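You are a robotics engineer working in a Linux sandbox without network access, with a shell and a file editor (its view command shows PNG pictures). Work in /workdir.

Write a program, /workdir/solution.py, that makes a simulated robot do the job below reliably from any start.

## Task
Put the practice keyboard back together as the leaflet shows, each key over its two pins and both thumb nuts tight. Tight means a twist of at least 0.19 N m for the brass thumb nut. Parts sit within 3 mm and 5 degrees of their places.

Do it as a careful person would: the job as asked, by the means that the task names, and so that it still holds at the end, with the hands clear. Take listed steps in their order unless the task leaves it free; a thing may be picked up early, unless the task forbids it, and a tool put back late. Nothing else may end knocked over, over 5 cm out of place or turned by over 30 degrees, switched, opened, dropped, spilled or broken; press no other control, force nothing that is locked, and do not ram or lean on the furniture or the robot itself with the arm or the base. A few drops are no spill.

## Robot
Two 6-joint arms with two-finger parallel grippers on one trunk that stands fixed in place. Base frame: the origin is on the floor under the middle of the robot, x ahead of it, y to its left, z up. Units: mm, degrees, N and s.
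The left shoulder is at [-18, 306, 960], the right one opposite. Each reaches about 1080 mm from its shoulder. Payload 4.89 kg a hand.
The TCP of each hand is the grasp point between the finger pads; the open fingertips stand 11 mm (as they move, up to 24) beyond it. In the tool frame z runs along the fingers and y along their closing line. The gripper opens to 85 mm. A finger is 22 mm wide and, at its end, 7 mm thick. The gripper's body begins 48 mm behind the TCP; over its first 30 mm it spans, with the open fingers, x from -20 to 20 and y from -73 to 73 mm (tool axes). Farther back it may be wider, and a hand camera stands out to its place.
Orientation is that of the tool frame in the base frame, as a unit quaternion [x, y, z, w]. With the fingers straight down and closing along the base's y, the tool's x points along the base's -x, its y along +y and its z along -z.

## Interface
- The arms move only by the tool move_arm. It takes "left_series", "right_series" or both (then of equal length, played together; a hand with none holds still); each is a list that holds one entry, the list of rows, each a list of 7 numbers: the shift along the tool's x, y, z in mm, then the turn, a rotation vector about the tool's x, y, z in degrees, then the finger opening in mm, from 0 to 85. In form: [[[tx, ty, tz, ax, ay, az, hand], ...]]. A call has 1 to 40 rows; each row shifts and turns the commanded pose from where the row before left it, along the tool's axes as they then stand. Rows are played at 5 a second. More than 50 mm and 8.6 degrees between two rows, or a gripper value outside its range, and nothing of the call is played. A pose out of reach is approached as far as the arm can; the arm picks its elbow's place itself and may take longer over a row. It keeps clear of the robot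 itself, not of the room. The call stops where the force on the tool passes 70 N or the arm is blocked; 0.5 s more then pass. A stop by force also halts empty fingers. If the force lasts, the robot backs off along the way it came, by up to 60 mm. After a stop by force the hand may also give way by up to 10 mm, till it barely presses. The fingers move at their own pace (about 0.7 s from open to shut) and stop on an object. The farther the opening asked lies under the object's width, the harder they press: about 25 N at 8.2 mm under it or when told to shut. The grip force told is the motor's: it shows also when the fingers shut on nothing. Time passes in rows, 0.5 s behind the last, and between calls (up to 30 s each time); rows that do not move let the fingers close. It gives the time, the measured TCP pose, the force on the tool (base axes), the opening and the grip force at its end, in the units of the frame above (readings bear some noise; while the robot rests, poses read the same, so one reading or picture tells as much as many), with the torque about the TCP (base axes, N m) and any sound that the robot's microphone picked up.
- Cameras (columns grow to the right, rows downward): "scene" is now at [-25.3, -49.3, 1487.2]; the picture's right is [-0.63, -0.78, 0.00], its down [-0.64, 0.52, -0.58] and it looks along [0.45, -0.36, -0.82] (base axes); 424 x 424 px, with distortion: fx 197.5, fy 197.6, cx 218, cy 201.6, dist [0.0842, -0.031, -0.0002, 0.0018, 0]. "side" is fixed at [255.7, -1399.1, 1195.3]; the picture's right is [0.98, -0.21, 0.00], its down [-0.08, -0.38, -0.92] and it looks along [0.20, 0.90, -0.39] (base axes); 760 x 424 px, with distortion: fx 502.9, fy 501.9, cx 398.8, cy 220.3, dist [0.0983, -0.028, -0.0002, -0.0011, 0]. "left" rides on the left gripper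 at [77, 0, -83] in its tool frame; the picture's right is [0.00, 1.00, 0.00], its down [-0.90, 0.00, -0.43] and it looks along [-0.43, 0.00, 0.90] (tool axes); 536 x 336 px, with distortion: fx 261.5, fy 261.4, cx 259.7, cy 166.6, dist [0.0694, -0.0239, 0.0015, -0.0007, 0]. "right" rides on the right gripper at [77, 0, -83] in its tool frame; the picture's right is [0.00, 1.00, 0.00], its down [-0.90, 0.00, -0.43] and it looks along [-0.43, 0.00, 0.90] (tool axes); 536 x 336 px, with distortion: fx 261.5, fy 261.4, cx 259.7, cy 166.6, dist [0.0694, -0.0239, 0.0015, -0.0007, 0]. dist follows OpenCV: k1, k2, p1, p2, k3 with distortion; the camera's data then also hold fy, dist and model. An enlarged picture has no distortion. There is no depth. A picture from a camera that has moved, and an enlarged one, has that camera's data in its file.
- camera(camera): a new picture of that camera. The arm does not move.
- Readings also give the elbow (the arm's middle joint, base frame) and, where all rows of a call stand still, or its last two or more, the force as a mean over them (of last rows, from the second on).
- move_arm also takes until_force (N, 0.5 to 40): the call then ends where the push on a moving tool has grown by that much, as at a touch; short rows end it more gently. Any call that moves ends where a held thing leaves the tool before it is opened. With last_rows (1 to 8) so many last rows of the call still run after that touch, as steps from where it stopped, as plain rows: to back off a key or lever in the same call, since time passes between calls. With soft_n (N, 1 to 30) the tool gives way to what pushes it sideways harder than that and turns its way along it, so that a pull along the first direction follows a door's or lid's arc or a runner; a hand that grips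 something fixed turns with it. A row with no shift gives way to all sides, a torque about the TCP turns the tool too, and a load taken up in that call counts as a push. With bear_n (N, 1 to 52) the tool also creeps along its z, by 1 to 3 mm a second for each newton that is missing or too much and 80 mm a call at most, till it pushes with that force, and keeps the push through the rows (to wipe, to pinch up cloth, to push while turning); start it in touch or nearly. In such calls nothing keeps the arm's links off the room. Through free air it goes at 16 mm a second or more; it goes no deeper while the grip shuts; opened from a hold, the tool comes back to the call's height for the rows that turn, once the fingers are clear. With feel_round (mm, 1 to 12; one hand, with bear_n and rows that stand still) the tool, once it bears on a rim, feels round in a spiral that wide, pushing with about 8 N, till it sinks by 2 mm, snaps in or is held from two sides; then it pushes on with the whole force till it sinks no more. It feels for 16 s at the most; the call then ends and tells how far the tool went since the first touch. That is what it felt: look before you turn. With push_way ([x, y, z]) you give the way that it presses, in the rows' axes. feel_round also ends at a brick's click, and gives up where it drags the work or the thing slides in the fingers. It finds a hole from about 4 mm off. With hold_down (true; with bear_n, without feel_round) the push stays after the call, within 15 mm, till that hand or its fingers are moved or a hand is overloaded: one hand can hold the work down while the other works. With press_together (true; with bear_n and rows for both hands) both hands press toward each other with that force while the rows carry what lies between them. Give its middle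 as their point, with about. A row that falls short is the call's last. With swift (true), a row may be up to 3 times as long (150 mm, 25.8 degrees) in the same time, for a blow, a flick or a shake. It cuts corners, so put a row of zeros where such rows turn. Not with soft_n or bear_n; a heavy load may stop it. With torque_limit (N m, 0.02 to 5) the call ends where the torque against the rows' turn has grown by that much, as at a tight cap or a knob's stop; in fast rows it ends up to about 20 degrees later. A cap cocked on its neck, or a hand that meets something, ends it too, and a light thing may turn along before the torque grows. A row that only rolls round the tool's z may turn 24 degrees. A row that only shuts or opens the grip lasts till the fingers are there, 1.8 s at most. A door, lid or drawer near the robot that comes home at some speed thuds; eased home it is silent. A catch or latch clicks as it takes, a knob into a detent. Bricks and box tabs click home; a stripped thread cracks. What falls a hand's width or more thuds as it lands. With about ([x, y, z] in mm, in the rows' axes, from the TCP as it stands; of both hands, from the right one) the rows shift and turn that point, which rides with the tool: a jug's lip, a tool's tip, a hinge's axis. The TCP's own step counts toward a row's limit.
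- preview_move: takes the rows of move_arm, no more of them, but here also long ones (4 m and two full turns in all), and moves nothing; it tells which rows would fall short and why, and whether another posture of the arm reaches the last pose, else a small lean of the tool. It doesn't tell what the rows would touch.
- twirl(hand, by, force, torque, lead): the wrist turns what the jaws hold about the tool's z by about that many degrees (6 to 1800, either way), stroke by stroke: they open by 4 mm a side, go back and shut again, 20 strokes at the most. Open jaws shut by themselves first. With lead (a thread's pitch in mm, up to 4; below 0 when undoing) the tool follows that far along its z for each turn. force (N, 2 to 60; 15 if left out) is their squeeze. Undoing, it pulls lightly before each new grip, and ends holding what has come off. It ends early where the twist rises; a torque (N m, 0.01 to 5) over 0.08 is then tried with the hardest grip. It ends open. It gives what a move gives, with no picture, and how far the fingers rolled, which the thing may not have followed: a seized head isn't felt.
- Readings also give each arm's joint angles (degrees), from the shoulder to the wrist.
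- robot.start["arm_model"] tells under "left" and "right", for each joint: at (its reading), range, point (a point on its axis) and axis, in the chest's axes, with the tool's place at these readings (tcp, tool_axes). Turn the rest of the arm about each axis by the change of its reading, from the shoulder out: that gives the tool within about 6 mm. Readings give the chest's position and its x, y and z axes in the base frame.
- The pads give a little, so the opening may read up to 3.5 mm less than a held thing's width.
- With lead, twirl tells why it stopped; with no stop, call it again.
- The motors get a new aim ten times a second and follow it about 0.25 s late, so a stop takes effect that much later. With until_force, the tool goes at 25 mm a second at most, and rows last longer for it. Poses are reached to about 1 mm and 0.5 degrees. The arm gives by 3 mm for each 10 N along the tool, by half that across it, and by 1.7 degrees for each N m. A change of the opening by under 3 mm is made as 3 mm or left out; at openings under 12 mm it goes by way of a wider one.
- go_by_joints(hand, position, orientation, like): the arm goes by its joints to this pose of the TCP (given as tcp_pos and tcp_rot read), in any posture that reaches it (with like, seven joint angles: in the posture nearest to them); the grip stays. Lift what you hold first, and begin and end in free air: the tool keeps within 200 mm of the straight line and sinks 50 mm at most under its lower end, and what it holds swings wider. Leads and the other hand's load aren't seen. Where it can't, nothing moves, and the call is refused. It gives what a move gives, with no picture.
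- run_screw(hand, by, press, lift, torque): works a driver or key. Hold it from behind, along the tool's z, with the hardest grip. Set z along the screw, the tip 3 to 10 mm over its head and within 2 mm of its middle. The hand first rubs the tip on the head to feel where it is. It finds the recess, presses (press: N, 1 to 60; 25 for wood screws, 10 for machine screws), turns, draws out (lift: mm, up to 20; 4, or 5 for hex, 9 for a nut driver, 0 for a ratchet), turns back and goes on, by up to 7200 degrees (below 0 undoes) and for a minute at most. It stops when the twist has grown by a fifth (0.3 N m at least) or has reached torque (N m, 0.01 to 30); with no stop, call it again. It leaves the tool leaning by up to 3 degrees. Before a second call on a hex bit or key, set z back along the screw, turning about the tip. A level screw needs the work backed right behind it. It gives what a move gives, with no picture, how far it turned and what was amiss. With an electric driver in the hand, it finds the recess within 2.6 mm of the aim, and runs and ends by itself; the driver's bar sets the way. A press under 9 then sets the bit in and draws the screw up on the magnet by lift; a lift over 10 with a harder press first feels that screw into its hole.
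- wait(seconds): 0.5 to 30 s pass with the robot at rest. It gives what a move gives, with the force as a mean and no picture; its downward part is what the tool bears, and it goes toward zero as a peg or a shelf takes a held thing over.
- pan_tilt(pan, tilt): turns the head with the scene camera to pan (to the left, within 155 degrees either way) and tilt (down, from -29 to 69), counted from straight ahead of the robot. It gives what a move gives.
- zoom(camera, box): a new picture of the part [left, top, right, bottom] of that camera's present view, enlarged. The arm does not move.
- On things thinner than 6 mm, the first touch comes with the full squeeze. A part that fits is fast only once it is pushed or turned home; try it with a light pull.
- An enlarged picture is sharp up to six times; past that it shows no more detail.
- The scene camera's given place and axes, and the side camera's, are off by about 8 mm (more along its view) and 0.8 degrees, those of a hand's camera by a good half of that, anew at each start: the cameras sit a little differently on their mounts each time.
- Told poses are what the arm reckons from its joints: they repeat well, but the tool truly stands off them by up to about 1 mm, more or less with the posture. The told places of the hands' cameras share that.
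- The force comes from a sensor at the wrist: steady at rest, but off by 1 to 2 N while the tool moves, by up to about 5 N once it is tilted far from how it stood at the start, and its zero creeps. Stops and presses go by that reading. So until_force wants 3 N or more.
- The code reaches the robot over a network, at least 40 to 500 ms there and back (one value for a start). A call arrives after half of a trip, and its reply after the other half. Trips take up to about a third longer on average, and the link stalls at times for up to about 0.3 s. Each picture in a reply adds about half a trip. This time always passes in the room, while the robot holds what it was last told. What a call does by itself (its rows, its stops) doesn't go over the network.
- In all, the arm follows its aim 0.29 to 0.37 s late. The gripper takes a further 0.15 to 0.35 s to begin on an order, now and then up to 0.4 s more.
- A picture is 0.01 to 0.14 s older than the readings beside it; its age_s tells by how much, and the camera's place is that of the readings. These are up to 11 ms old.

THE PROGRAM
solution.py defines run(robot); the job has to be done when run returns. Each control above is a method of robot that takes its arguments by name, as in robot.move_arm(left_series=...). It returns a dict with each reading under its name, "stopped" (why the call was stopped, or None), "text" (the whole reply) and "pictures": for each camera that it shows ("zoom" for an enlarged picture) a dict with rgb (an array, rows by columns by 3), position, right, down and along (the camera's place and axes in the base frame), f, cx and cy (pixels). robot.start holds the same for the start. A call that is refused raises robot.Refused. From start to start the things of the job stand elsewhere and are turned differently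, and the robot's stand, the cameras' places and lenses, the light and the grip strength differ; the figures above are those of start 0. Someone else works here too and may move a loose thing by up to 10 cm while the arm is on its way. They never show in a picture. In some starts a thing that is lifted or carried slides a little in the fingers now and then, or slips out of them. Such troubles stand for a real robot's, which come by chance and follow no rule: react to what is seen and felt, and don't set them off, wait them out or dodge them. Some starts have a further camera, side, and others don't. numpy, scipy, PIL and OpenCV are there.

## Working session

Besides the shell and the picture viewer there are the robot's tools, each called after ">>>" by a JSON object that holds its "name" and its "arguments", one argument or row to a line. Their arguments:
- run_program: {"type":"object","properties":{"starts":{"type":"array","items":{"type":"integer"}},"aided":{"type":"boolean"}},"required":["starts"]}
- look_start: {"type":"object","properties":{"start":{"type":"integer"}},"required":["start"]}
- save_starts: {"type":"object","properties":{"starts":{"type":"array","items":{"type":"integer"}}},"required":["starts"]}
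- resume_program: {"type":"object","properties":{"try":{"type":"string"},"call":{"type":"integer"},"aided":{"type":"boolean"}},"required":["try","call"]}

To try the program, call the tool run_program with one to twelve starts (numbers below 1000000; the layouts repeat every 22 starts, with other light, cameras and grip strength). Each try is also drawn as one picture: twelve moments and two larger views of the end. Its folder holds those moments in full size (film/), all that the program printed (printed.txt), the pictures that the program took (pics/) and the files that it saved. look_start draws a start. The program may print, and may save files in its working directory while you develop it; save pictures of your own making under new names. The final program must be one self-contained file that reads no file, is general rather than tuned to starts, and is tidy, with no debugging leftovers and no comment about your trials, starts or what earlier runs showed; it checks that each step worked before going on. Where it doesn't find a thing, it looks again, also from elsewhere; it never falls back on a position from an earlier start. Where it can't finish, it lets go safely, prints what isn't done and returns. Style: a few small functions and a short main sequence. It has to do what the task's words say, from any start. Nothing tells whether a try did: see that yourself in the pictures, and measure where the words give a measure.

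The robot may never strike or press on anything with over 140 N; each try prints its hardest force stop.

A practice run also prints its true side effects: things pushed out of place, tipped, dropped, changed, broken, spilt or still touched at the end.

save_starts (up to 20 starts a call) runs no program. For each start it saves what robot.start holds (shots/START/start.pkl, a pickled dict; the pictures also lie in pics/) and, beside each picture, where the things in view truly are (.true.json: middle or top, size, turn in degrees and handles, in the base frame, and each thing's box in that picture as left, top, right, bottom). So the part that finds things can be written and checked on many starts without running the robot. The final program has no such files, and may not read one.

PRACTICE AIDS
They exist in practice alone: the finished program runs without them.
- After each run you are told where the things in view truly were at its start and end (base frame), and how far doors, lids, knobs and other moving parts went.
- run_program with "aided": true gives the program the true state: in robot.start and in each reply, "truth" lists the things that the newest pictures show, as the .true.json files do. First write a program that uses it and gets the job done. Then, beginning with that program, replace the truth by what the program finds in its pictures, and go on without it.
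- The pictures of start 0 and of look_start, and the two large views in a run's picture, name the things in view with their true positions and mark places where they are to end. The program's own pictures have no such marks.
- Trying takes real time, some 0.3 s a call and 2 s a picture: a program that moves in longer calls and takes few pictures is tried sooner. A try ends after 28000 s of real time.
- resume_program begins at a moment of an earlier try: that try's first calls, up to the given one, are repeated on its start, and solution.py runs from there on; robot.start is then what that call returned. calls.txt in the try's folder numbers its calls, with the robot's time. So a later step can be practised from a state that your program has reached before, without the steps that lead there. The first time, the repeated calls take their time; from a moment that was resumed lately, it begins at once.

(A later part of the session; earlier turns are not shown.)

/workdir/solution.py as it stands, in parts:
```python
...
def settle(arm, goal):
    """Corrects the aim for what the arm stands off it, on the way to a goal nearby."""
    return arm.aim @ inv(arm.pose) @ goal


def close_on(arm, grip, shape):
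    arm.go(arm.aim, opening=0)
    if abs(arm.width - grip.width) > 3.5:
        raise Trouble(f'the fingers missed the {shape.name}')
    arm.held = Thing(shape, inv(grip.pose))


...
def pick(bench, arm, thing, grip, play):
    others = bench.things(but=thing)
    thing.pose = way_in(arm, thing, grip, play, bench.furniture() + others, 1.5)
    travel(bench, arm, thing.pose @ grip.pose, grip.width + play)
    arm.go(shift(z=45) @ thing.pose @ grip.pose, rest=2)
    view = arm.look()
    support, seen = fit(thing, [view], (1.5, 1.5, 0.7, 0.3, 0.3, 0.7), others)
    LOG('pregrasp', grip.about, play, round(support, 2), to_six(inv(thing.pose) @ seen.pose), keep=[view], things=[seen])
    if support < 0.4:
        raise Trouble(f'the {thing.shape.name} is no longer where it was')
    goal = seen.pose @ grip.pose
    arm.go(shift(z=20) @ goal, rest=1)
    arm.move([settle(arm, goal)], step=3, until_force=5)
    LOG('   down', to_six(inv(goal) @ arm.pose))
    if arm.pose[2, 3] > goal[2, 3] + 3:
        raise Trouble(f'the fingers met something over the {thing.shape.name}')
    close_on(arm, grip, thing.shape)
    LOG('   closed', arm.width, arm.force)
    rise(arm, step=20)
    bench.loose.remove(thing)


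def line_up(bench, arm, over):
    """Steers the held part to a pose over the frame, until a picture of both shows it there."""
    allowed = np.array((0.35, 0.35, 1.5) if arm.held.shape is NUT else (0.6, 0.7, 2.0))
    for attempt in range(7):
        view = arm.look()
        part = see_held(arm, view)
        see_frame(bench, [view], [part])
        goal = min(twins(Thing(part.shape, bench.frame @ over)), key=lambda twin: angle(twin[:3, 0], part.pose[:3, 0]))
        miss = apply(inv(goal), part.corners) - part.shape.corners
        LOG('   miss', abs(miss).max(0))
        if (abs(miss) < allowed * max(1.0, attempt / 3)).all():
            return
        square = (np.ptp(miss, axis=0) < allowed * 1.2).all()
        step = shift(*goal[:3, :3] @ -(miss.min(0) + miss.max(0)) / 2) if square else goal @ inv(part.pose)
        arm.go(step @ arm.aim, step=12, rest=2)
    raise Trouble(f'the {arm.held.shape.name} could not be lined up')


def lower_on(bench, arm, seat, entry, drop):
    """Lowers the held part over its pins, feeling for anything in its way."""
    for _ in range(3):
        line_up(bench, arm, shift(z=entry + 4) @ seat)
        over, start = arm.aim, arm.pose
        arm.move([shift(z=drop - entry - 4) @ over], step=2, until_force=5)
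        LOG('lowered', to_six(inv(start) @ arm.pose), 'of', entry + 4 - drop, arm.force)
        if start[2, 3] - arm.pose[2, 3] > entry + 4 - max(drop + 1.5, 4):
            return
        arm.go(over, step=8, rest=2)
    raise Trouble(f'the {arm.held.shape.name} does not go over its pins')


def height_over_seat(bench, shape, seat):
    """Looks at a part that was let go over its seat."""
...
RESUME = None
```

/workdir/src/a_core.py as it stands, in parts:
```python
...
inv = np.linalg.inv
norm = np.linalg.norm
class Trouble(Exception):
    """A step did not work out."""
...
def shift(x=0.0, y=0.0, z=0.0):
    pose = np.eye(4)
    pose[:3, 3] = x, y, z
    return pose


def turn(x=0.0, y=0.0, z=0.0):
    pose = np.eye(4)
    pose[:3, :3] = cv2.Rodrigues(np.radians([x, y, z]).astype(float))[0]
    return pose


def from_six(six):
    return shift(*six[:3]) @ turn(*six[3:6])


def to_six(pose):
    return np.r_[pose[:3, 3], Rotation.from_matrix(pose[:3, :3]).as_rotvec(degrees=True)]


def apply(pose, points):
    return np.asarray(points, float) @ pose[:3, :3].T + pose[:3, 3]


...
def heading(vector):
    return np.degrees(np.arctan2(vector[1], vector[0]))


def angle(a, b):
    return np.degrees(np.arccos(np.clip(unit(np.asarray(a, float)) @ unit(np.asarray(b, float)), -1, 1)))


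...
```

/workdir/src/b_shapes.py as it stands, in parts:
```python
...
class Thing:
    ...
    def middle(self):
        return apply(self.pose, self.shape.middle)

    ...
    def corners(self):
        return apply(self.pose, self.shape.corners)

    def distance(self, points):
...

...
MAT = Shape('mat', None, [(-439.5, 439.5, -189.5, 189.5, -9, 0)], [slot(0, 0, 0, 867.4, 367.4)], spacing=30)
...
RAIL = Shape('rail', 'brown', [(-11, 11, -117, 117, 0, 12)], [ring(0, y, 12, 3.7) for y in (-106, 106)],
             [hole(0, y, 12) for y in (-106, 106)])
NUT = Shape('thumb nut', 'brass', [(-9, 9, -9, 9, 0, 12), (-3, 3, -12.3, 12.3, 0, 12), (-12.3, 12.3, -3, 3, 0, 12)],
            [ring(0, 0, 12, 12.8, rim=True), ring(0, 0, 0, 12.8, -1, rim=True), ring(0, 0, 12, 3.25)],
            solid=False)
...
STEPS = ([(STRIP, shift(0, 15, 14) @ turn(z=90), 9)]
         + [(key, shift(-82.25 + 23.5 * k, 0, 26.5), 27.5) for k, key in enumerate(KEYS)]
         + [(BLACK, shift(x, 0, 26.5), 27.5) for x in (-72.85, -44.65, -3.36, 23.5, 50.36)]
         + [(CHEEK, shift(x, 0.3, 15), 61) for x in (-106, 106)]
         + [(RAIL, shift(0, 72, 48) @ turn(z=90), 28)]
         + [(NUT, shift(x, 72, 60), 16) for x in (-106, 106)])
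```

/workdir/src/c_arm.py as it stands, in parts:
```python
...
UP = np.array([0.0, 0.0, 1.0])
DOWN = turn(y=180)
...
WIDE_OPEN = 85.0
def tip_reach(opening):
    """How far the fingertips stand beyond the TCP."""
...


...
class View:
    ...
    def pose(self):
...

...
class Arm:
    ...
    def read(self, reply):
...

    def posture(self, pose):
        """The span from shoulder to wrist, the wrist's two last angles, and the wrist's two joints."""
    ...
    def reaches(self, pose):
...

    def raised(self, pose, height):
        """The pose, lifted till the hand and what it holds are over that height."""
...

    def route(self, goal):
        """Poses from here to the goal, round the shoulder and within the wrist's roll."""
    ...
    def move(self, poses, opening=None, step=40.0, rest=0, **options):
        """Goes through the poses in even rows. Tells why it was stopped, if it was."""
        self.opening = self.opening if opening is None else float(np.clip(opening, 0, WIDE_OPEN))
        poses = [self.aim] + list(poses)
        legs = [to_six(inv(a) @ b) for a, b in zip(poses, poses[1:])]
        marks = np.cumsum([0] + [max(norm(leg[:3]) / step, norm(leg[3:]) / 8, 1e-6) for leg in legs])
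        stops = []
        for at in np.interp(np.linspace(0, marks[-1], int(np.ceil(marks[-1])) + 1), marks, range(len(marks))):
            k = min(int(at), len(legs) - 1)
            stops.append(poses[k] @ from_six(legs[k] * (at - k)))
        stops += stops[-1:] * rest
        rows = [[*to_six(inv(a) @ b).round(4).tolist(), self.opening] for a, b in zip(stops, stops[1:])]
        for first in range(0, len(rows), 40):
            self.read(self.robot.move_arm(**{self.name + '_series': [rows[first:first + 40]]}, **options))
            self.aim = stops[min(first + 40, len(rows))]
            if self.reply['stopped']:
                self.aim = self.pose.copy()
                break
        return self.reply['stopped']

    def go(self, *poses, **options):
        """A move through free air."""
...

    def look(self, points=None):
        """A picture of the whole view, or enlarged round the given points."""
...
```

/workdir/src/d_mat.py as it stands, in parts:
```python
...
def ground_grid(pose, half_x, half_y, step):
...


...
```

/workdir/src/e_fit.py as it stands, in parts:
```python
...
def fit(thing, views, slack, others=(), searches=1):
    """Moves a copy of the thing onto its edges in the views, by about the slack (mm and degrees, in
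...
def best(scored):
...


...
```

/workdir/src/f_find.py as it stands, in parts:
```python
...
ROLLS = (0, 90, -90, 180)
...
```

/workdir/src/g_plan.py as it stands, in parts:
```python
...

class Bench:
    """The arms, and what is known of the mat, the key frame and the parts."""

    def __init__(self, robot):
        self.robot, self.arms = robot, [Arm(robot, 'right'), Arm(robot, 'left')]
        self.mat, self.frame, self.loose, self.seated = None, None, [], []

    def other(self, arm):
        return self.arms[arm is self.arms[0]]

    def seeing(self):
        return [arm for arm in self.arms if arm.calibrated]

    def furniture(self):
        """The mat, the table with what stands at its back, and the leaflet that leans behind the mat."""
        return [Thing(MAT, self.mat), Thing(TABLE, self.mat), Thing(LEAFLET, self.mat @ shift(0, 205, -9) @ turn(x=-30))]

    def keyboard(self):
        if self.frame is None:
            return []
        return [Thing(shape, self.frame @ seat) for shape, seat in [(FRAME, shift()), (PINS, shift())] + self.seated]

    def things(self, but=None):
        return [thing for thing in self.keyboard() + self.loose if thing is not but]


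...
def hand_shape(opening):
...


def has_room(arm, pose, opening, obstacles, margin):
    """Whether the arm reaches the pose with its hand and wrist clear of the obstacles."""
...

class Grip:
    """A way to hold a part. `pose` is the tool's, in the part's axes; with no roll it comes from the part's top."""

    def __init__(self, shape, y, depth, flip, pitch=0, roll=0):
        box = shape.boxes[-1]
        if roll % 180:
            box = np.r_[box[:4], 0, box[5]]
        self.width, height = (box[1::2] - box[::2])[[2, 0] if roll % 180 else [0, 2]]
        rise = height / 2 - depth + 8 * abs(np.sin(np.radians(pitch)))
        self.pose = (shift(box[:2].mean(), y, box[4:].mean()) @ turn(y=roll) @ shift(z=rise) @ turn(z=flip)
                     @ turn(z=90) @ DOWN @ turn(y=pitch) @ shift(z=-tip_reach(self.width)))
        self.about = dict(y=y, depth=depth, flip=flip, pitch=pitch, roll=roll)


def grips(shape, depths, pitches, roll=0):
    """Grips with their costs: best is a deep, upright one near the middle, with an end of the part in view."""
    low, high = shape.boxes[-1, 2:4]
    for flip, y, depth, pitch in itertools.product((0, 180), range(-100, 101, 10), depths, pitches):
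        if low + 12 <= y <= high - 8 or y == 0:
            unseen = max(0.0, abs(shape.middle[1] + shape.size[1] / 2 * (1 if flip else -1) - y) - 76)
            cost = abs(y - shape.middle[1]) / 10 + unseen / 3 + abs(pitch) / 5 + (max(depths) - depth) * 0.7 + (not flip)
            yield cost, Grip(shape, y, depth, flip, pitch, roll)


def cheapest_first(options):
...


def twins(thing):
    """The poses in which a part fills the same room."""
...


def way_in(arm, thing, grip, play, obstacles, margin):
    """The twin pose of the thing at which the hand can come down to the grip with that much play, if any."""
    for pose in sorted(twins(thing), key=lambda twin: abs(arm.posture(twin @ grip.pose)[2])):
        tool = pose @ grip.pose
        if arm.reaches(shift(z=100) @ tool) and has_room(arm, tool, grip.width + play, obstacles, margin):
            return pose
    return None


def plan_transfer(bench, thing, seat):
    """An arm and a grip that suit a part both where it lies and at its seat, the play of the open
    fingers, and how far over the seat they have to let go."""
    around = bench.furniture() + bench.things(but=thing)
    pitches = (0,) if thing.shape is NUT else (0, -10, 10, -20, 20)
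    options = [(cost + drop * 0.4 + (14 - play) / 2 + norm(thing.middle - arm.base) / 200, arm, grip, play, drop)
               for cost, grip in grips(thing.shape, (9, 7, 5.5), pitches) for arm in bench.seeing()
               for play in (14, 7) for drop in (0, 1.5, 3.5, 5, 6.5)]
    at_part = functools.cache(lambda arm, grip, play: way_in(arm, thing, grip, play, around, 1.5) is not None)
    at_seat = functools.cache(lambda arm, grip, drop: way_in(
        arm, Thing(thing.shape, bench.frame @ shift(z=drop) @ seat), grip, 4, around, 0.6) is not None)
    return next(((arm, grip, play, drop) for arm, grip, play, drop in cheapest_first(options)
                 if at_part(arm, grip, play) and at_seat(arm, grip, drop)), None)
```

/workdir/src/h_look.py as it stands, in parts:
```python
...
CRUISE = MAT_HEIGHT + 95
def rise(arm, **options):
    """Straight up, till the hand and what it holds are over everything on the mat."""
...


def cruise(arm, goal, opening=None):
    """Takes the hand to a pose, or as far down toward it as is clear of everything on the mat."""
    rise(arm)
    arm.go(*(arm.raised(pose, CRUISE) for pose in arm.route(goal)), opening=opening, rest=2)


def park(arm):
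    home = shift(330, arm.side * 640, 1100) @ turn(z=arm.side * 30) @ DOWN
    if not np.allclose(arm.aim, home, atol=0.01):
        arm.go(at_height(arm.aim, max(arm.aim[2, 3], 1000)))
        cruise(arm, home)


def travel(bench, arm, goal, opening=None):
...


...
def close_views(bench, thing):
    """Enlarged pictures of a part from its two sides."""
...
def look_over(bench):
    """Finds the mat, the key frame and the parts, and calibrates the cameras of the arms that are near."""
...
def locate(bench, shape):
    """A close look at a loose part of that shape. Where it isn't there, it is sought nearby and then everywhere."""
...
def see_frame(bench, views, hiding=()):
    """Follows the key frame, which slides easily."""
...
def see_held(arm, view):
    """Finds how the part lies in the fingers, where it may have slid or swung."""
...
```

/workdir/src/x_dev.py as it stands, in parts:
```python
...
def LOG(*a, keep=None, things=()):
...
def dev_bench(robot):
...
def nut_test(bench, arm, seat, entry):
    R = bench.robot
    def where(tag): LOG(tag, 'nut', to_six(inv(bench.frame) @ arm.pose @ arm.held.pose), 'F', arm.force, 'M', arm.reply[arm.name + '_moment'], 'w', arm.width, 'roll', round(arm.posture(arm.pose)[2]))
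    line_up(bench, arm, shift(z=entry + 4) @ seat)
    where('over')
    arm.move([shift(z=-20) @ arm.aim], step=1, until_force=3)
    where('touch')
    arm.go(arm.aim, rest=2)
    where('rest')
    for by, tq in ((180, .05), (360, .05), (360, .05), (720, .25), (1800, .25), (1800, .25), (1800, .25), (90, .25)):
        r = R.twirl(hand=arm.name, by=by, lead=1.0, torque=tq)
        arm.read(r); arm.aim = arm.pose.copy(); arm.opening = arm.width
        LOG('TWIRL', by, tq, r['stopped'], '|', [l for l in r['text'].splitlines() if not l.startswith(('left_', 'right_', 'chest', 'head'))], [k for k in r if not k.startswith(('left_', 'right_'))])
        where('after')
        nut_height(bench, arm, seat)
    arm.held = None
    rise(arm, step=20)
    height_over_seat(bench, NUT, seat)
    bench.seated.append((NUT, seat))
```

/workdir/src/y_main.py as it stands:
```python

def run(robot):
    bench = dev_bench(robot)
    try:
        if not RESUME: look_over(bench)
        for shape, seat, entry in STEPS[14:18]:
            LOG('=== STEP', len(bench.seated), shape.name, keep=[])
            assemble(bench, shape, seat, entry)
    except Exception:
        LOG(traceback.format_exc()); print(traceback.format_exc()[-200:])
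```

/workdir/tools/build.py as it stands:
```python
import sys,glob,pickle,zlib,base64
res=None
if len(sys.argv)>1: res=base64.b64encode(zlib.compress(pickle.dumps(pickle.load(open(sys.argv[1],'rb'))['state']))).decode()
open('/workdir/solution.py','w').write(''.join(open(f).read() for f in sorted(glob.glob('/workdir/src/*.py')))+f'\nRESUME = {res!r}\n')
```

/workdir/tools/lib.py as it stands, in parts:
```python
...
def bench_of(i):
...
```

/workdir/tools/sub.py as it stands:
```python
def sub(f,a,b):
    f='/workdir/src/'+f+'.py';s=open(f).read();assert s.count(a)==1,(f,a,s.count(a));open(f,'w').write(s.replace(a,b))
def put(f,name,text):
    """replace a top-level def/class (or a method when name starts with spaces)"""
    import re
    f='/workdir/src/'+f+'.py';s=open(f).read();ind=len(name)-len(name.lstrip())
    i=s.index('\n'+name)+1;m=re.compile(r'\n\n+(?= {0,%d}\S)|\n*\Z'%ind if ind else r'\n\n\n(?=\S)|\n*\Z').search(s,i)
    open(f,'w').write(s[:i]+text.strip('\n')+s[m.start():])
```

```bash
cd /workdir && export OMP_NUM_THREADS=1 && cp -r src bak/v2 && cd tools && python - <<'E'
from sub import *
sub('c_arm','''            if self.reply['stopped']:
                self.aim = self.pose.copy()
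                break
''','''            if self.reply['stopped']:
                self.aim = self.pose.copy()
                if "row's line" in self.reply['stopped']:
                    self.aim[:3, :3] = min(stops, key=lambda stop: norm((stop - self.pose)[:3, 3]))[:3, :3]
                break
''')
put('h_look','def cruise','''
def cruise(arm, goal, opening=None):
    """Takes the hand to a pose, or as far down toward it as is clear of everything on the mat."""
    rise(arm)
    arm.go(*(arm.raised(pose, CRUISE) for pose in arm.route(goal)), opening=opening, rest=2)
    off = to_six(inv(arm.aim) @ arm.pose)
    if norm(off[:3]) > 3:
        arm.aim = shift(*(arm.pose - arm.aim)[:3, 3]) @ arm.aim @ turn(*off[3:] / 2)
''')
sub('h_look',"if not np.allclose(arm.aim, home, atol=0.01):","if norm((arm.aim - home)[:3, 3]) > 20:")
put('g_plan','class Grip','''
class Grip:
    """A way to hold a part: the tool's pose in the part's axes, the width between the fingers, and the part's
    pose in the tool's axes. Fingers that close askew swivel the part into line with them."""

    def __init__(self, spot, way, width, skew=0):
        tool = way @ shift(z=-tip_reach(width))
        self.pose, self.width, self.held = spot @ turn(z=skew) @ tool, width, inv(spot @ tool)
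        self.span = (width + 22 * abs(np.sin(np.radians(skew)))) / np.cos(np.radians(skew))


def roll_of(pose):
    """How far round its length from its top the side lies that a part turns up."""
    return max(ROLLS, key=lambda roll: (pose @ turn(y=roll))[2, 2])
''')
put('g_plan','def grips','''
def top_grips(shape, pitches=(0,), roll=0, skews=(0,)):
    """Grips from above, with their costs: best is a deep, upright one near the middle, with an end in view."""
    boxes = [box for box in shape.boxes if box[2] < 0 < box[3]]
    box = np.r_[boxes[0][:2], boxes[-1][2:4], 0, shape.size[2]] if roll else boxes[-1]
    width, height = (box[1::2] - box[::2])[[2, 0] if roll % 180 else [0, 2]]
    places = [y for y in range(-100, 101, 10) if box[2] + 12 <= y <= box[3] - 8 or y == 0]
    depths = [depth for depth in (9, 7, 5.5) if depth < shape.size[2] - 2]
    for y, depth, flip, pitch, skew in itertools.product(places, depths, (0, 180), pitches, skews):
        unseen = max(0.0, abs(shape.middle[1] + shape.size[1] / 2 * (1 if flip else -1) - y) - 76)
        cost = abs(y - shape.middle[1]) / 10 + unseen / 3 + (abs(pitch) + abs(skew)) / 5 - depth * 0.7 + (not flip)
        lift = height / 2 - depth + 8 * abs(np.sin(np.radians(pitch)))
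        spot = shift(box[:2].mean(), y, box[4:].mean()) @ turn(y=roll) @ shift(z=lift)
        grip = Grip(spot, turn(z=flip + 90) @ DOWN @ turn(y=pitch), width, skew)
        grip.about = (y, depth, flip, pitch, roll, skew)
        yield cost, grip


def end_grip(shape, end, flip):
    """A grip on one end (1 or -1) of a part, with the fingers in line with it."""
    box = max(shape.boxes, key=lambda box: (box[2:4] * end).max())
    spot = shift(box[:2].mean(), end * ((box[2:4] * end).max() - 20), box[4:].mean())
    return Grip(spot, turn(x=90 * end) @ turn(z=90 + flip), box[1] - box[0])
''')
sub('g_plan',"has_room(arm, tool, grip.width + play, obstacles, margin)","has_room(arm, tool, grip.span + play, obstacles, margin)")
sub('g_plan',"for cost, grip in grips(thing.shape, (9, 7, 5.5), pitches)","for cost, grip in top_grips(thing.shape, pitches)")
open('/workdir/src/g_plan.py','a').write('''def swivels_freely(bench, thing, grip, around):
    """Whether a part stays on the mat and clear of the rest while that grip turns it."""
    swivel = to_six(grip.held @ grip.pose)
    swept = [Thing(thing.shape, thing.pose @ grip.pose @ from_six(swivel * t) @ inv(grip.pose)) for t in (0.3, 0.6, 1)]
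    on_mat = (abs(apply(inv(bench.mat), swept[-1].middle)[:2]) < MAT.size[:2] / 2).all()
    return on_mat and all(part.gap(other) > 2 for part in swept for other in around[2:])


def plan_lift(bench, thing):
    """An arm, a grip and the play of the open fingers for just lifting a part, however far off it lies."""
    around = bench.furniture() + bench.things(but=thing)
    for skews in ((0,), (-15, 15, -25, 25, -35, 35, -45, 45, -55, 55)):
        options = [(cost + abs(grip.pose[1, 3]) / 3 + (14 - play) / 2 + norm(thing.middle - arm.base) / 200, arm, grip, play)
                   for cost, grip in top_grips(thing.shape, (-45, -38, -30, -15, 0, 15, 30, 38, 45), roll_of(thing.pose), skews)
                   for arm in bench.seeing() for play in (14, 7) if grip.span + play <= WIDE_OPEN]
        for arm, grip, play in cheapest_first(options):
            if way_in(arm, thing, grip, play, around, 1.5) is not None and (
                    skews == (0,) or swivels_freely(bench, thing, grip, around)):
                return arm, grip, play
    return None


def plan_put_down(bench, arm, roll):
    """The held part as it would lie, rolled that far, on a free place of the mat within the arm's easy reach."""
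    shape, around = arm.held.shape, bench.furniture() + bench.things()
    spots = ground_grid(bench.mat, 420, 160, 20).reshape(-1, 3)
    spots = spots[np.min([thing.distance(spots) for thing in around[2:]], 0) > 30]
    spots = spots[abs(norm((spots - arm.base)[:, :2], axis=1) - 600) < 220]
    facing = heading((arm.aim @ arm.held.pose)[:3, 1]) - 90
    for spot, yaw, room in cheapest_first((norm(spot - arm.aim[:3, 3]) + abs(yaw) - 20 * room, spot, yaw, room)
                                          for spot in spots for yaw in range(-180, 180, 15) for room in (30, 17)):
        part = Thing(shape, shift(*spot) @ turn(z=facing + yaw) @ turn(y=-roll) @ shift(*-shape.middle))
        part.pose = shift(z=spot[2] - part.corners[:, 2].min()) @ part.pose
        tool = part.pose @ inv(arm.held.pose)
        if ((abs(apply(inv(bench.mat), part.corners)[:, :2]) < MAT.size[:2] / 2 - 5).all()
                and arm.reaches(shift(z=100) @ tool) and all(part.gap(other) > room for other in around[2:])
                and has_room(arm, tool, arm.width + 10, around, 0.5)):
            return part
    raise Trouble(f'there is no free place for the {shape.name}')


def plan_turn_over(bench, arm, roll):
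    """Where over the mat the other arm can take the held part by an end and roll it upright, for this arm to take
    it back from above: the part's pose before and after, and the two grips."""
    helper, shape, around = bench.other(arm), arm.held.shape, bench.furniture() + bench.things()
    options = [(norm(spot - helper.base) + abs(yaw) * 2 + height - slope * 3, spot + height * UP, yaw, slope)
               for spot in ground_grid(bench.mat, 360, 120, 60).reshape(-1, 3)
               for height in (130, 180) for yaw in (0, -20, 20) for slope in (30, 15, 0)]
    regrips = [grip for grip, in cheapest_first(top_grips(shape))[:12]]
    for (spot, yaw, slope), end, flip in itertools.product(cheapest_first(options), (1, -1), (0, 180)):
        hold = end_grip(shape, end, flip)
        after = (shift(*spot) @ turn(z=heading(helper.base - spot) - 90 * end + yaw) @ turn(x=slope * end)
                 @ shift(*-shape.middle))
        before = after @ shift(*hold.pose[:3, 3]) @ turn(y=-roll) @ shift(*-hold.pose[:3, 3])
        hands = [Thing(hand_shape(40), part @ hold.pose) for part in (before, after)]
        if (all(has_room(helper, hand.pose @ shift(z=-back), 40, around, 20) for hand in hands for back in (0, BACK_OFF))
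                and has_room(arm, before @ inv(arm.held.pose), 50, around + hands[:1], 12)):
            for regrip in regrips:
                if has_room(arm, after @ regrip.pose, 50, around + hands[1:], 12):
                    return before, after, hold, regrip
    raise Trouble(f'the {shape.name} cannot be turned upright')


''')
sub('g_plan','class Bench:','BACK_OFF = 130.0\n\n\nclass Bench:')
E
cd ..; cat > src/i_act.py <<'E'
# ---------------------------------------------------------------- handling parts

def settle(arm, goal):
    """Corrects the aim for what the arm stands off it, on the way to a goal nearby."""
    return arm.aim @ inv(arm.pose) @ goal


def feel_to(arm, aim, force=5, step=2):
    """Moves gently until the hand is there or touches something."""
    stopped = arm.move([aim], step=step, until_force=force)
    if stopped and 'force' not in stopped:
        raise Trouble(f'the {arm.name} arm was {stopped}')


def close_on(arm, goal, grip, shape):
    """Brings the open fingers round a part and shuts them."""
    feel_to(arm, settle(arm, goal), step=3)
    LOG('   down', to_six(inv(goal) @ arm.pose))
    if norm((arm.pose - goal)[:3, 3]) > 3.5:
        raise Trouble(f'the fingers met something on their way to the {shape.name}')
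    arm.go(arm.aim, opening=0)
    LOG('   closed', arm.width, arm.force)
    if abs(arm.width - grip.width) > 3.5:
        raise Trouble(f'the fingers missed the {shape.name}')
    arm.held = Thing(shape, grip.held)


def let_go(arm, play):
    arm.move([arm.aim], opening=arm.width + play, rest=2)
    arm.held = None


def pick(bench, arm, thing, grip, play):
    others = bench.things(but=thing)
    thing.pose = way_in(arm, thing, grip, play, bench.furniture() + others, 1.5)
    travel(bench, arm, thing.pose @ grip.pose, grip.span + play)
    arm.go(shift(z=45) @ thing.pose @ grip.pose, rest=2)
    view = arm.look()
    support, seen = fit(thing, [view], (1.5, 1.5, 0.7, 0.3, 0.3, 0.7), others)
    LOG('pregrasp', arm.name, grip.about, play, round(support, 2), to_six(inv(thing.pose) @ seen.pose), keep=[view], things=[seen])
    if support < 0.4:
        raise Trouble(f'the {thing.shape.name} is no longer where it was')
    arm.go(shift(z=25) @ seen.pose @ grip.pose, rest=1)
    close_on(arm, seen.pose @ grip.pose, grip, thing.shape)
    bench.loose.remove(thing)
    rise(arm, step=20)


def put_down(bench, arm, roll):
    """Lays the held part on a free place of the mat."""
    part = plan_put_down(bench, arm, roll)
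    goal = part.pose @ inv(arm.held.pose)
    travel(bench, arm, goal)
    feel_to(arm, settle(arm, goal), force=4, step=4)
    LOG('put down', to_six(inv(goal) @ arm.pose), apply(inv(bench.mat), part.middle))
    let_go(arm, 10)
    bench.loose.append(part)
    rise(arm, step=20)


def turn_over(bench, arm, roll):
    """The other hand takes the held part by an end, rolls it upright and hands it back."""
    helper, shape = bench.other(arm), arm.held.shape
    before, after, hold, regrip = plan_turn_over(bench, arm, roll)
    travel(bench, arm, before @ inv(arm.held.pose))
    arm.go(before @ inv(arm.held.pose), rest=2)
    taking = see_held(arm, arm.look()).pose @ hold.pose
    cruise(helper, taking @ shift(z=-BACK_OFF), hold.width + 18)
    helper.go(taking @ shift(z=-BACK_OFF), taking @ shift(z=-30), step=25, rest=2)
    close_on(helper, taking, hold, shape)
    let_go(arm, 16)
    arm.go(shift(*after[:3, 2] * 70) @ arm.aim, step=20)
    helper.go(*helper.route(after @ hold.pose), rest=2)
    taking = helper.pose @ hold.held @ regrip.pose
    arm.go(*arm.route(taking @ shift(z=-70)), taking @ shift(z=-25), opening=regrip.width + 18, rest=2)
    close_on(arm, taking, regrip, shape)
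    let_go(helper, 16)
    helper.go(helper.aim @ shift(z=-BACK_OFF), step=25)


def lay_ready(bench, thing):
    """Lays a part that is too far off, hemmed in or not upright where it can be taken to its seat.
    If it can't be lifted, a part that is in the way is moved instead."""
    neighbours = sorted((other for other in bench.loose if other is not thing and other.gap(thing) < 20), key=thing.gap)
    for part in [thing] + neighbours:
        plan = plan_lift(bench, part)
        if plan:
            arm, roll = plan[0], roll_of(part.pose)
            pick(bench, arm, part, *plan[1:])
            if roll and part.shape in (NUT, RAIL):
                return put_down(bench, arm, roll * 0.55)
            if roll:
                turn_over(bench, arm, roll)
            return put_down(bench, arm, 0)
    raise Trouble(f'the fingers cannot get at the {thing.shape.name}')


def free_hands(bench):
    """After a mishap: lays down what a hand still holds, notes where a part was lost, and lifts the hands clear."""
    for arm in sorted(bench.arms, key=lambda arm: arm.held is not None):
        arm.move([arm.aim], rest=3)
        if arm.held and arm.width > 4:
            rise(arm, step=10)
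            put_down(bench, arm, roll_of(arm.pose @ arm.held.pose))
        elif arm.held:
            lost = Thing(arm.held.shape, arm.pose @ arm.held.pose)
            bench.loose.append(Thing(lost.shape, shift(z=bench.mat[2, 3] - lost.corners[:, 2].min()) @ lost.pose))
        if arm.opening == 0:
            let_go(arm, 6)
        rise(arm, step=20)


# ---------------------------------------------------------------- assembling

def line_up(bench, arm, over):
    """Steers the held part to a pose over the frame, until a picture of both shows it there."""
    allowed = np.array((0.35, 0.35, 1.5) if arm.held.shape is NUT else (0.6, 0.8, 2.0))
    for attempt in range(8):
        view = arm.look()
        part = see_held(arm, view)
        see_frame(bench, [view], [part])
        goal = min(twins(Thing(part.shape, bench.frame @ over)), key=lambda twin: angle(twin[:3, 0], part.pose[:3, 0]))
        miss = apply(inv(goal), part.corners) - part.shape.corners
        LOG('   miss', abs(miss).max(0))
        if (abs(miss) < allowed * max(1.0, attempt / 2.5)).all():
            return
        square = (np.ptp(miss, axis=0) < allowed * 1.2).all()
        step = shift(*goal[:3, :3] @ -(miss.min(0) + miss.max(0)) / 2) if square else goal @ inv(part.pose)
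        arm.go(step @ arm.aim, step=12, rest=2)
    raise Trouble(f'the {arm.held.shape.name} could not be lined up')


def lower_on(bench, arm, seat, entry, drop):
    """Lowers the held part over its pins, feeling for anything in its way."""
    for gap in (4, 8, 6):
        line_up(bench, arm, shift(z=entry + gap) @ seat)
        over, start = arm.aim, arm.pose
        feel_to(arm, shift(z=drop - entry - gap) @ over)
        LOG('lowered', to_six(inv(start) @ arm.pose), 'of', entry + gap - drop, arm.force)
        if start[2, 3] - arm.pose[2, 3] > entry + gap - max(drop + 1.5, 4):
            return
        arm.go(over, step=8, rest=2)
    raise Trouble(f'the {arm.held.shape.name} does not go over its pins')


def is_seated(bench, shape, seat):
    """Looks whether a part lies on its seat."""
    thing = Thing(shape, bench.frame @ seat)
    views = close_views(bench, thing)
    see_frame(bench, views, [thing])
    support, seen = best(fit(Thing(shape, bench.frame @ shift(z=z) @ seat), views, (1, 1, 3, 2, 1, 0.5), bench.keyboard(), 2)
                         for z in (0, 6))
    miss = apply(inv(bench.frame @ seat), seen.corners) - shape.corners
    LOG('seated', round(support, 2), to_six(inv(bench.frame @ seat) @ seen.pose), abs(miss).max(0), keep=views, things=[seen])
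    return support > 0.5 and norm(miss.mean(0)) < 2.2 and norm(miss, axis=1).max() < 3.5


def carry_to_seat(bench, thing, seat, entry, arm, grip, play, drop):
    pick(bench, arm, thing, grip, play)
    seated = Thing(thing.shape, bench.frame @ shift(z=drop) @ seat)
    travel(bench, arm, way_in(arm, seated, grip, 4, bench.furniture() + bench.things(), 0.6) @ grip.pose)
    if thing.shape is NUT:
        return nut_test(bench, arm, seat, entry)
    lower_on(bench, arm, seat, entry, drop)
    let_go(arm, 4)
    rise(arm, step=20)


def assemble(bench, shape, seat, entry):
    """Does one step of the leaflet, and starts it anew after a mishap."""
    for _ in range(10):
        try:
            thing = locate(bench, shape)
            plan = not roll_of(thing.pose) and plan_transfer(bench, thing, seat)
            if not plan:
                lay_ready(bench, thing)
                continue
            carry_to_seat(bench, thing, seat, entry, *plan)
            bench.loose.append(Thing(shape, bench.frame @ seat))
        except Trouble as trouble:
            print(f'{shape.name}: {trouble}')
            LOG('TROUBLE', trouble, [apply(inv(bench.frame), a.pose[:3, 3]) for a in bench.arms if a.held])
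            free_hands(bench)
        near = [part for part in bench.loose if part.shape is shape and norm((part.pose - bench.frame @ seat)[:2, 3]) < 15]
        if near and is_seated(bench, shape, seat):
            bench.loose.remove(near[0])
            return bench.seated.append((shape, seat))
    raise Trouble(f'the {shape.name} could not be seated')


E
python - <<'E'
s=open('src/x_dev.py').read()
s=s.replace("    height_over_seat(bench, NUT, seat)\n    bench.seated.append((NUT, seat))\n","")
open('src/x_dev.py','w').write(s)
open('src/y_main.py','w').write('''
def run(robot):
    bench = dev_bench(robot)
    try:
        if not RESUME: look_over(bench)
        STEPS[:] = STEPS[14:] + STEPS[:14]
        for shape, seat, entry in STEPS[:4]:
            LOG('=== STEP', len(bench.seated), shape.name, keep=[])
            assemble(bench, shape, seat, entry)
    except Exception:
        LOG(traceback.format_exc()); print(traceback.format_exc()[-200:])
''')
E
python tools/build.py; cat > tools/t14.py <<'E'
exec(open('tools/lib.py').read())
for i in map(int,sys.argv[1:]):
    b=bench_of(i);t0=time.time();out=[]
    for k,(shape,seat,entry) in enumerate(STEPS):
        c=[t for t in b.loose if t.shape is shape]
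        if c:
            t=c[0];p=not roll_of(t.pose) and plan_transfer(b,t,seat)
            if not p:
                t1=time.time();q=plan_lift(b,t);s=f"\n   {shape.name} d={int(norm((t.middle-b.arms[0].base)[:2]))} at {apply(inv(b.mat),t.middle)[:2].round()} lift {q and (q[0].name[0],q[1].about,q[2])}"
                if q:
                    a=q[0];a.aim=way_in(a,t,q[1],q[2],b.furniture()+b.things(t),1.5)@q[1].pose;a.held=Thing(shape,q[1].held);b.loose.remove(t)
                    try:
                        if roll_of(t.pose):
                            bf,af,h,rg=plan_turn_over(b,a,roll_of(t.pose));a.held=Thing(shape,rg.held);a.aim=af@rg.pose
                            s+=f" turn at {apply(inv(b.mat),af[:3,3]).round()} slope {90-angle(af[:3,1],UP):.0f} wrist {b.other(a).posture(af@h.pose@shift(z=-130))[3][1].round()}"
                        t=plan_put_down(b,a,0);s+=f" down {apply(inv(b.mat),t.middle)[:2].round()} then {plan_transfer(b,t,seat) is not None}"
                    except Trouble as e: s+=' '+str(e)
                    b.loose.append(t);a.held=None
                out.append(s+' %.0fs'%(time.time()-t1))
            b.loose.remove(t)
        b.seated.append((shape,seat))
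    print(i,'%.0fs'%(time.time()-t0),' '.join(out))
E
python tools/t14.py 1 2 4 8 9 12 13 14 15 17 18 21
```

```text
1 5s 
   rail d=958 at [345.  76.] lift ('r', (0, 7, 180, 45, 0, 0), 14) down [300. -60.] then True 1s 
   thumb nut d=1041 at [314. 189.] lift ('r', (0, 9, 180, -38, 0, 0), 14) down [220. -20.] then True 0s 
   thumb nut d=956 at [165. 161.] lift ('r', (0, 9, 180, 15, 0, 0), 14) down [180.  -0.] then True 0s
2 4s 
   cheek block d=819 at [-470.   88.] lift ('l', (0, 9, 0, 0, -90, 0), 14) turn at [-358. -126.  114.] slope 30 wrist [  97. -270. 1039.] down [-360. -100.] then True 1s 
   thumb nut d=913 at [192. 130.] lift ('r', (0, 9, 180, 15, 0, 0), 14) down [200.  20.] then True 0s 
   thumb nut d=1038 at [355. 181.] lift ('r', (0, 7, 180, 38, 0, 0), 14) down [260. -20.] then True 0s
4 4s 
   thumb nut d=920 at [417.  21.] lift ('r', (0, 9, 180, 15, 0, 0), 14) down [380. -80.] then True 0s 
   thumb nut d=954 at [198. 170.] lift ('r', (0, 9, 180, 15, 0, 0), 14) down [200.  20.] then True 0s
8 3s 
   thumb nut d=907 at [167. 141.] lift ('r', (0, 9, 180, 15, 0, 0), 14) down [180.  20.] then True 0s 
   thumb nut d=983 at [434.  59.] lift ('r', (0, 9, 180, 30, 0, 0), 14) down [320. -60.] then True 0s
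9 13s 
   contact strip d=1065 at [328. 149.] lift ('r', (10, 7, 180, -45, 0, 55), 14) down [-20.  40.] then True 4s 
   teal dot key d=682 at [-457.  -86.] lift ('l', (-20, 9, 0, 0, 90, -55), 14) turn at [-240. -123.  120.] slope 30 wrist [ 167. -274. 1037.] down [-180. -100.] then True 4s 
   thumb nut d=951 at [211.  87.] lift ('r', (0, 9, 180, 15, 0, 0), 14) down [180. -60.] then True 0s 
   thumb nut d=1009 at [349.  65.] lift ('r', (0, 9, 180, 30, 0, 0), 14) down [220. -80.] then True 0s
12 8s 
   contact strip d=926 at [205. 113.] lift ('r', (10, 7, 180, 15, 0, -25), 14) down [-60. 100.] then True 2s 
   rail d=1068 at [360. 181.] lift ('r', (40, 9, 180, -45, 0, 0), 14) down [240. -40.] then True 1s 
   thumb nut d=943 at [418. -33.] lift ('r', (0, 9, 180, 15, 0, 0), 14) down [ 320. -120.] then True 0s
13 9s 
   black key d=954 at [-292.  206.] lift None 5s 
   thumb nut d=1045 at [346. 175.] lift ('r', (0, 5.5, 180, -38, 0, 0), 14) down [260. -40.] then True 0s 
   thumb nut d=949 at [132. 164.] lift ('l', (0, 9, 180, 15, 0, 0), 14) down [ 20. 120.] then True 0s
14 4s 
   yellow dot key d=691 at [-500. -117.] lift ('l', (0, 9, 0, 0, -90, 0), 14) turn at [-180. -123.  120.] slope 30 wrist [ 163. -271. 1035.] down [-40. 140.] then True 1s 
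   thumb nut d=967 at [155. 161.] lift ('r', (0, 9, 180, 30, 0, 0), 14) down [100.  20.] then True 0s 
   thumb nut d=898 at [390. -61.] lift ('r', (0, 9, 180, 15, 0, 0), 14) down [ 360. -140.] then True 0s
15 3s 
   thumb nut d=1035 at [337. 145.] lift ('r', (0, 9, 180, 38, 0, 0), 14) down [260. -60.] then True 0s
17 2s 
   black key d=692 at [472. -34.] lift ('r', (0, 9, 0, 0, -90, 0), 14) turn at [-347. -115.  104.] slope 30 wrist [ 127.  193. 1018.] down [-380.  -80.] then True 0s
18 3s 
   thumb nut d=925 at [123. 142.] lift ('l', (0, 9, 180, 15, 0, 0), 14) down [ 20. 120.] then True 0s 
   thumb nut d=1006 at [298. 157.] lift ('r', (0, 9, 180, 30, 0, 0), 14) down [220. -20.] then True 0s
21 3s 
   thumb nut d=926 at [162. 157.] lift ('r', (0, 9, 180, 15, 0, 0), 14) down [80. 80.] then True 0s 
   thumb nut d=983 at [421.  20.] lift ('r', (0, 9, 180, -30, 0, 0), 14) down [ 300. -100.] then True 0s
```

>>> {"name": "run_program", "arguments": {
  "starts": [5],
  "aided": true
}}

```text
start 5: the program ran to its end; ended at 3114 s after 1702 calls; force stops 0; side effects: none; picture: runs/016_start5/film.png
truly, at the start (base frame, mm): key frame middle [601.0, -105.0, 798.0], turned 25.0 degrees; red dot key middle [540.0, 192.0, 769.0], turned -90.0 degrees; black key middle [529.0, -280.0, 775.0], turned -90.0 degrees; orange dot key middle [730.0, 136.0, 769.0], turned -90.0 degrees; black key middle [529.0, -328.0, 775.0], turned -90.0 degrees; yellow dot key middle [502.0, 336.0, 769.0], turned 76.0 degrees; green dot key middle [540.0, 80.0, 769.0], turned -90.0 degrees; black key middle [529.0, -376.0, 775.0], turned -90.0 degrees; teal dot key middle [787.0, 175.0, 769.0], turned 91.0 degrees; black key middle [529.0, -424.0, 775.0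], turned -90.0 degrees; blue dot key middle [522.0, 267.0, 769.0], turned -90.0 degrees; black key middle [542.0, -487.0, 775.0], turned -101.0 degrees; purple dot key middle [730.0, 80.0, 769.0], turned -90.0 degrees; wide red dot key middle [540.0, 136.0, 769.0], turned -90.0 degrees; contact strip middle [650.0, -390.0, 764.0], turned -90.0 degrees; cheek block middle [790.0, 286.0, 776.0], turned 92.0 degrees
truly, at the end (base frame, mm): key frame middle [601.0, -105.0, 798.0], turned 25.0 degrees; red dot key middle [540.0, 192.0, 769.0], turned -90.0 degrees; black key middle [529.0, -280.0, 775.0], turned -90.0 degrees; orange dot key middle [730.0, 136.0, 769.0], turned -90.0 degrees; black key middle [529.0, -328.0, 775.0], turned -90.0 degrees; yellow dot key middle [502.0, 336.0, 769.0], turned 76.0 degrees; green dot key middle [540.0, 80.0, 769.0], turned -90.0 degrees; black key middle [529.0, -376.0, 775.0], turned -90.0 degrees; teal dot key middle [787.0, 175.0, 769.0], turned 91.0 degrees; black key middle [529.0, -424.0, 775.0], turned -90.0 degrees; blue dot key middle [522.0, 267.0, 769.0], turned -90.0 degrees; black key middle [542.0, -487.0, 775.0], turned -101.0 degrees; purple dot key middle [730.0, 80.0, 769.0], turned -90.0 degrees; wide red dot key middle [540.0, 136.0, 769.0], turned -90.0 degrees; contact strip middle [650.0, -390.0, 764.0], turned -90.0 degrees; cheek block middle [695.0, -57.0, 794.0], turned 26.0 degrees
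thumb nut: the thumb nut was not found
thumb nut: the thumb nut was not found
thumb nut: the thumb nut was not found
thumb nut: the thumb nut was not found
thumb nut: the thumb nut was not found
thumb nut: the thumb nut was not found
thumb nut: the thumb nut was not found
thumb nut: the thumb nut was not found
)
    ~~~~~~~~^^^^^^^^^^^^^^^^^^^^^^^^^^^
  File "solution.py", line 1192, in assemble
    raise Trouble(f'the {shape.name} could not be seated')
<run_path>.Trouble: the thumb nut could not be seated
```

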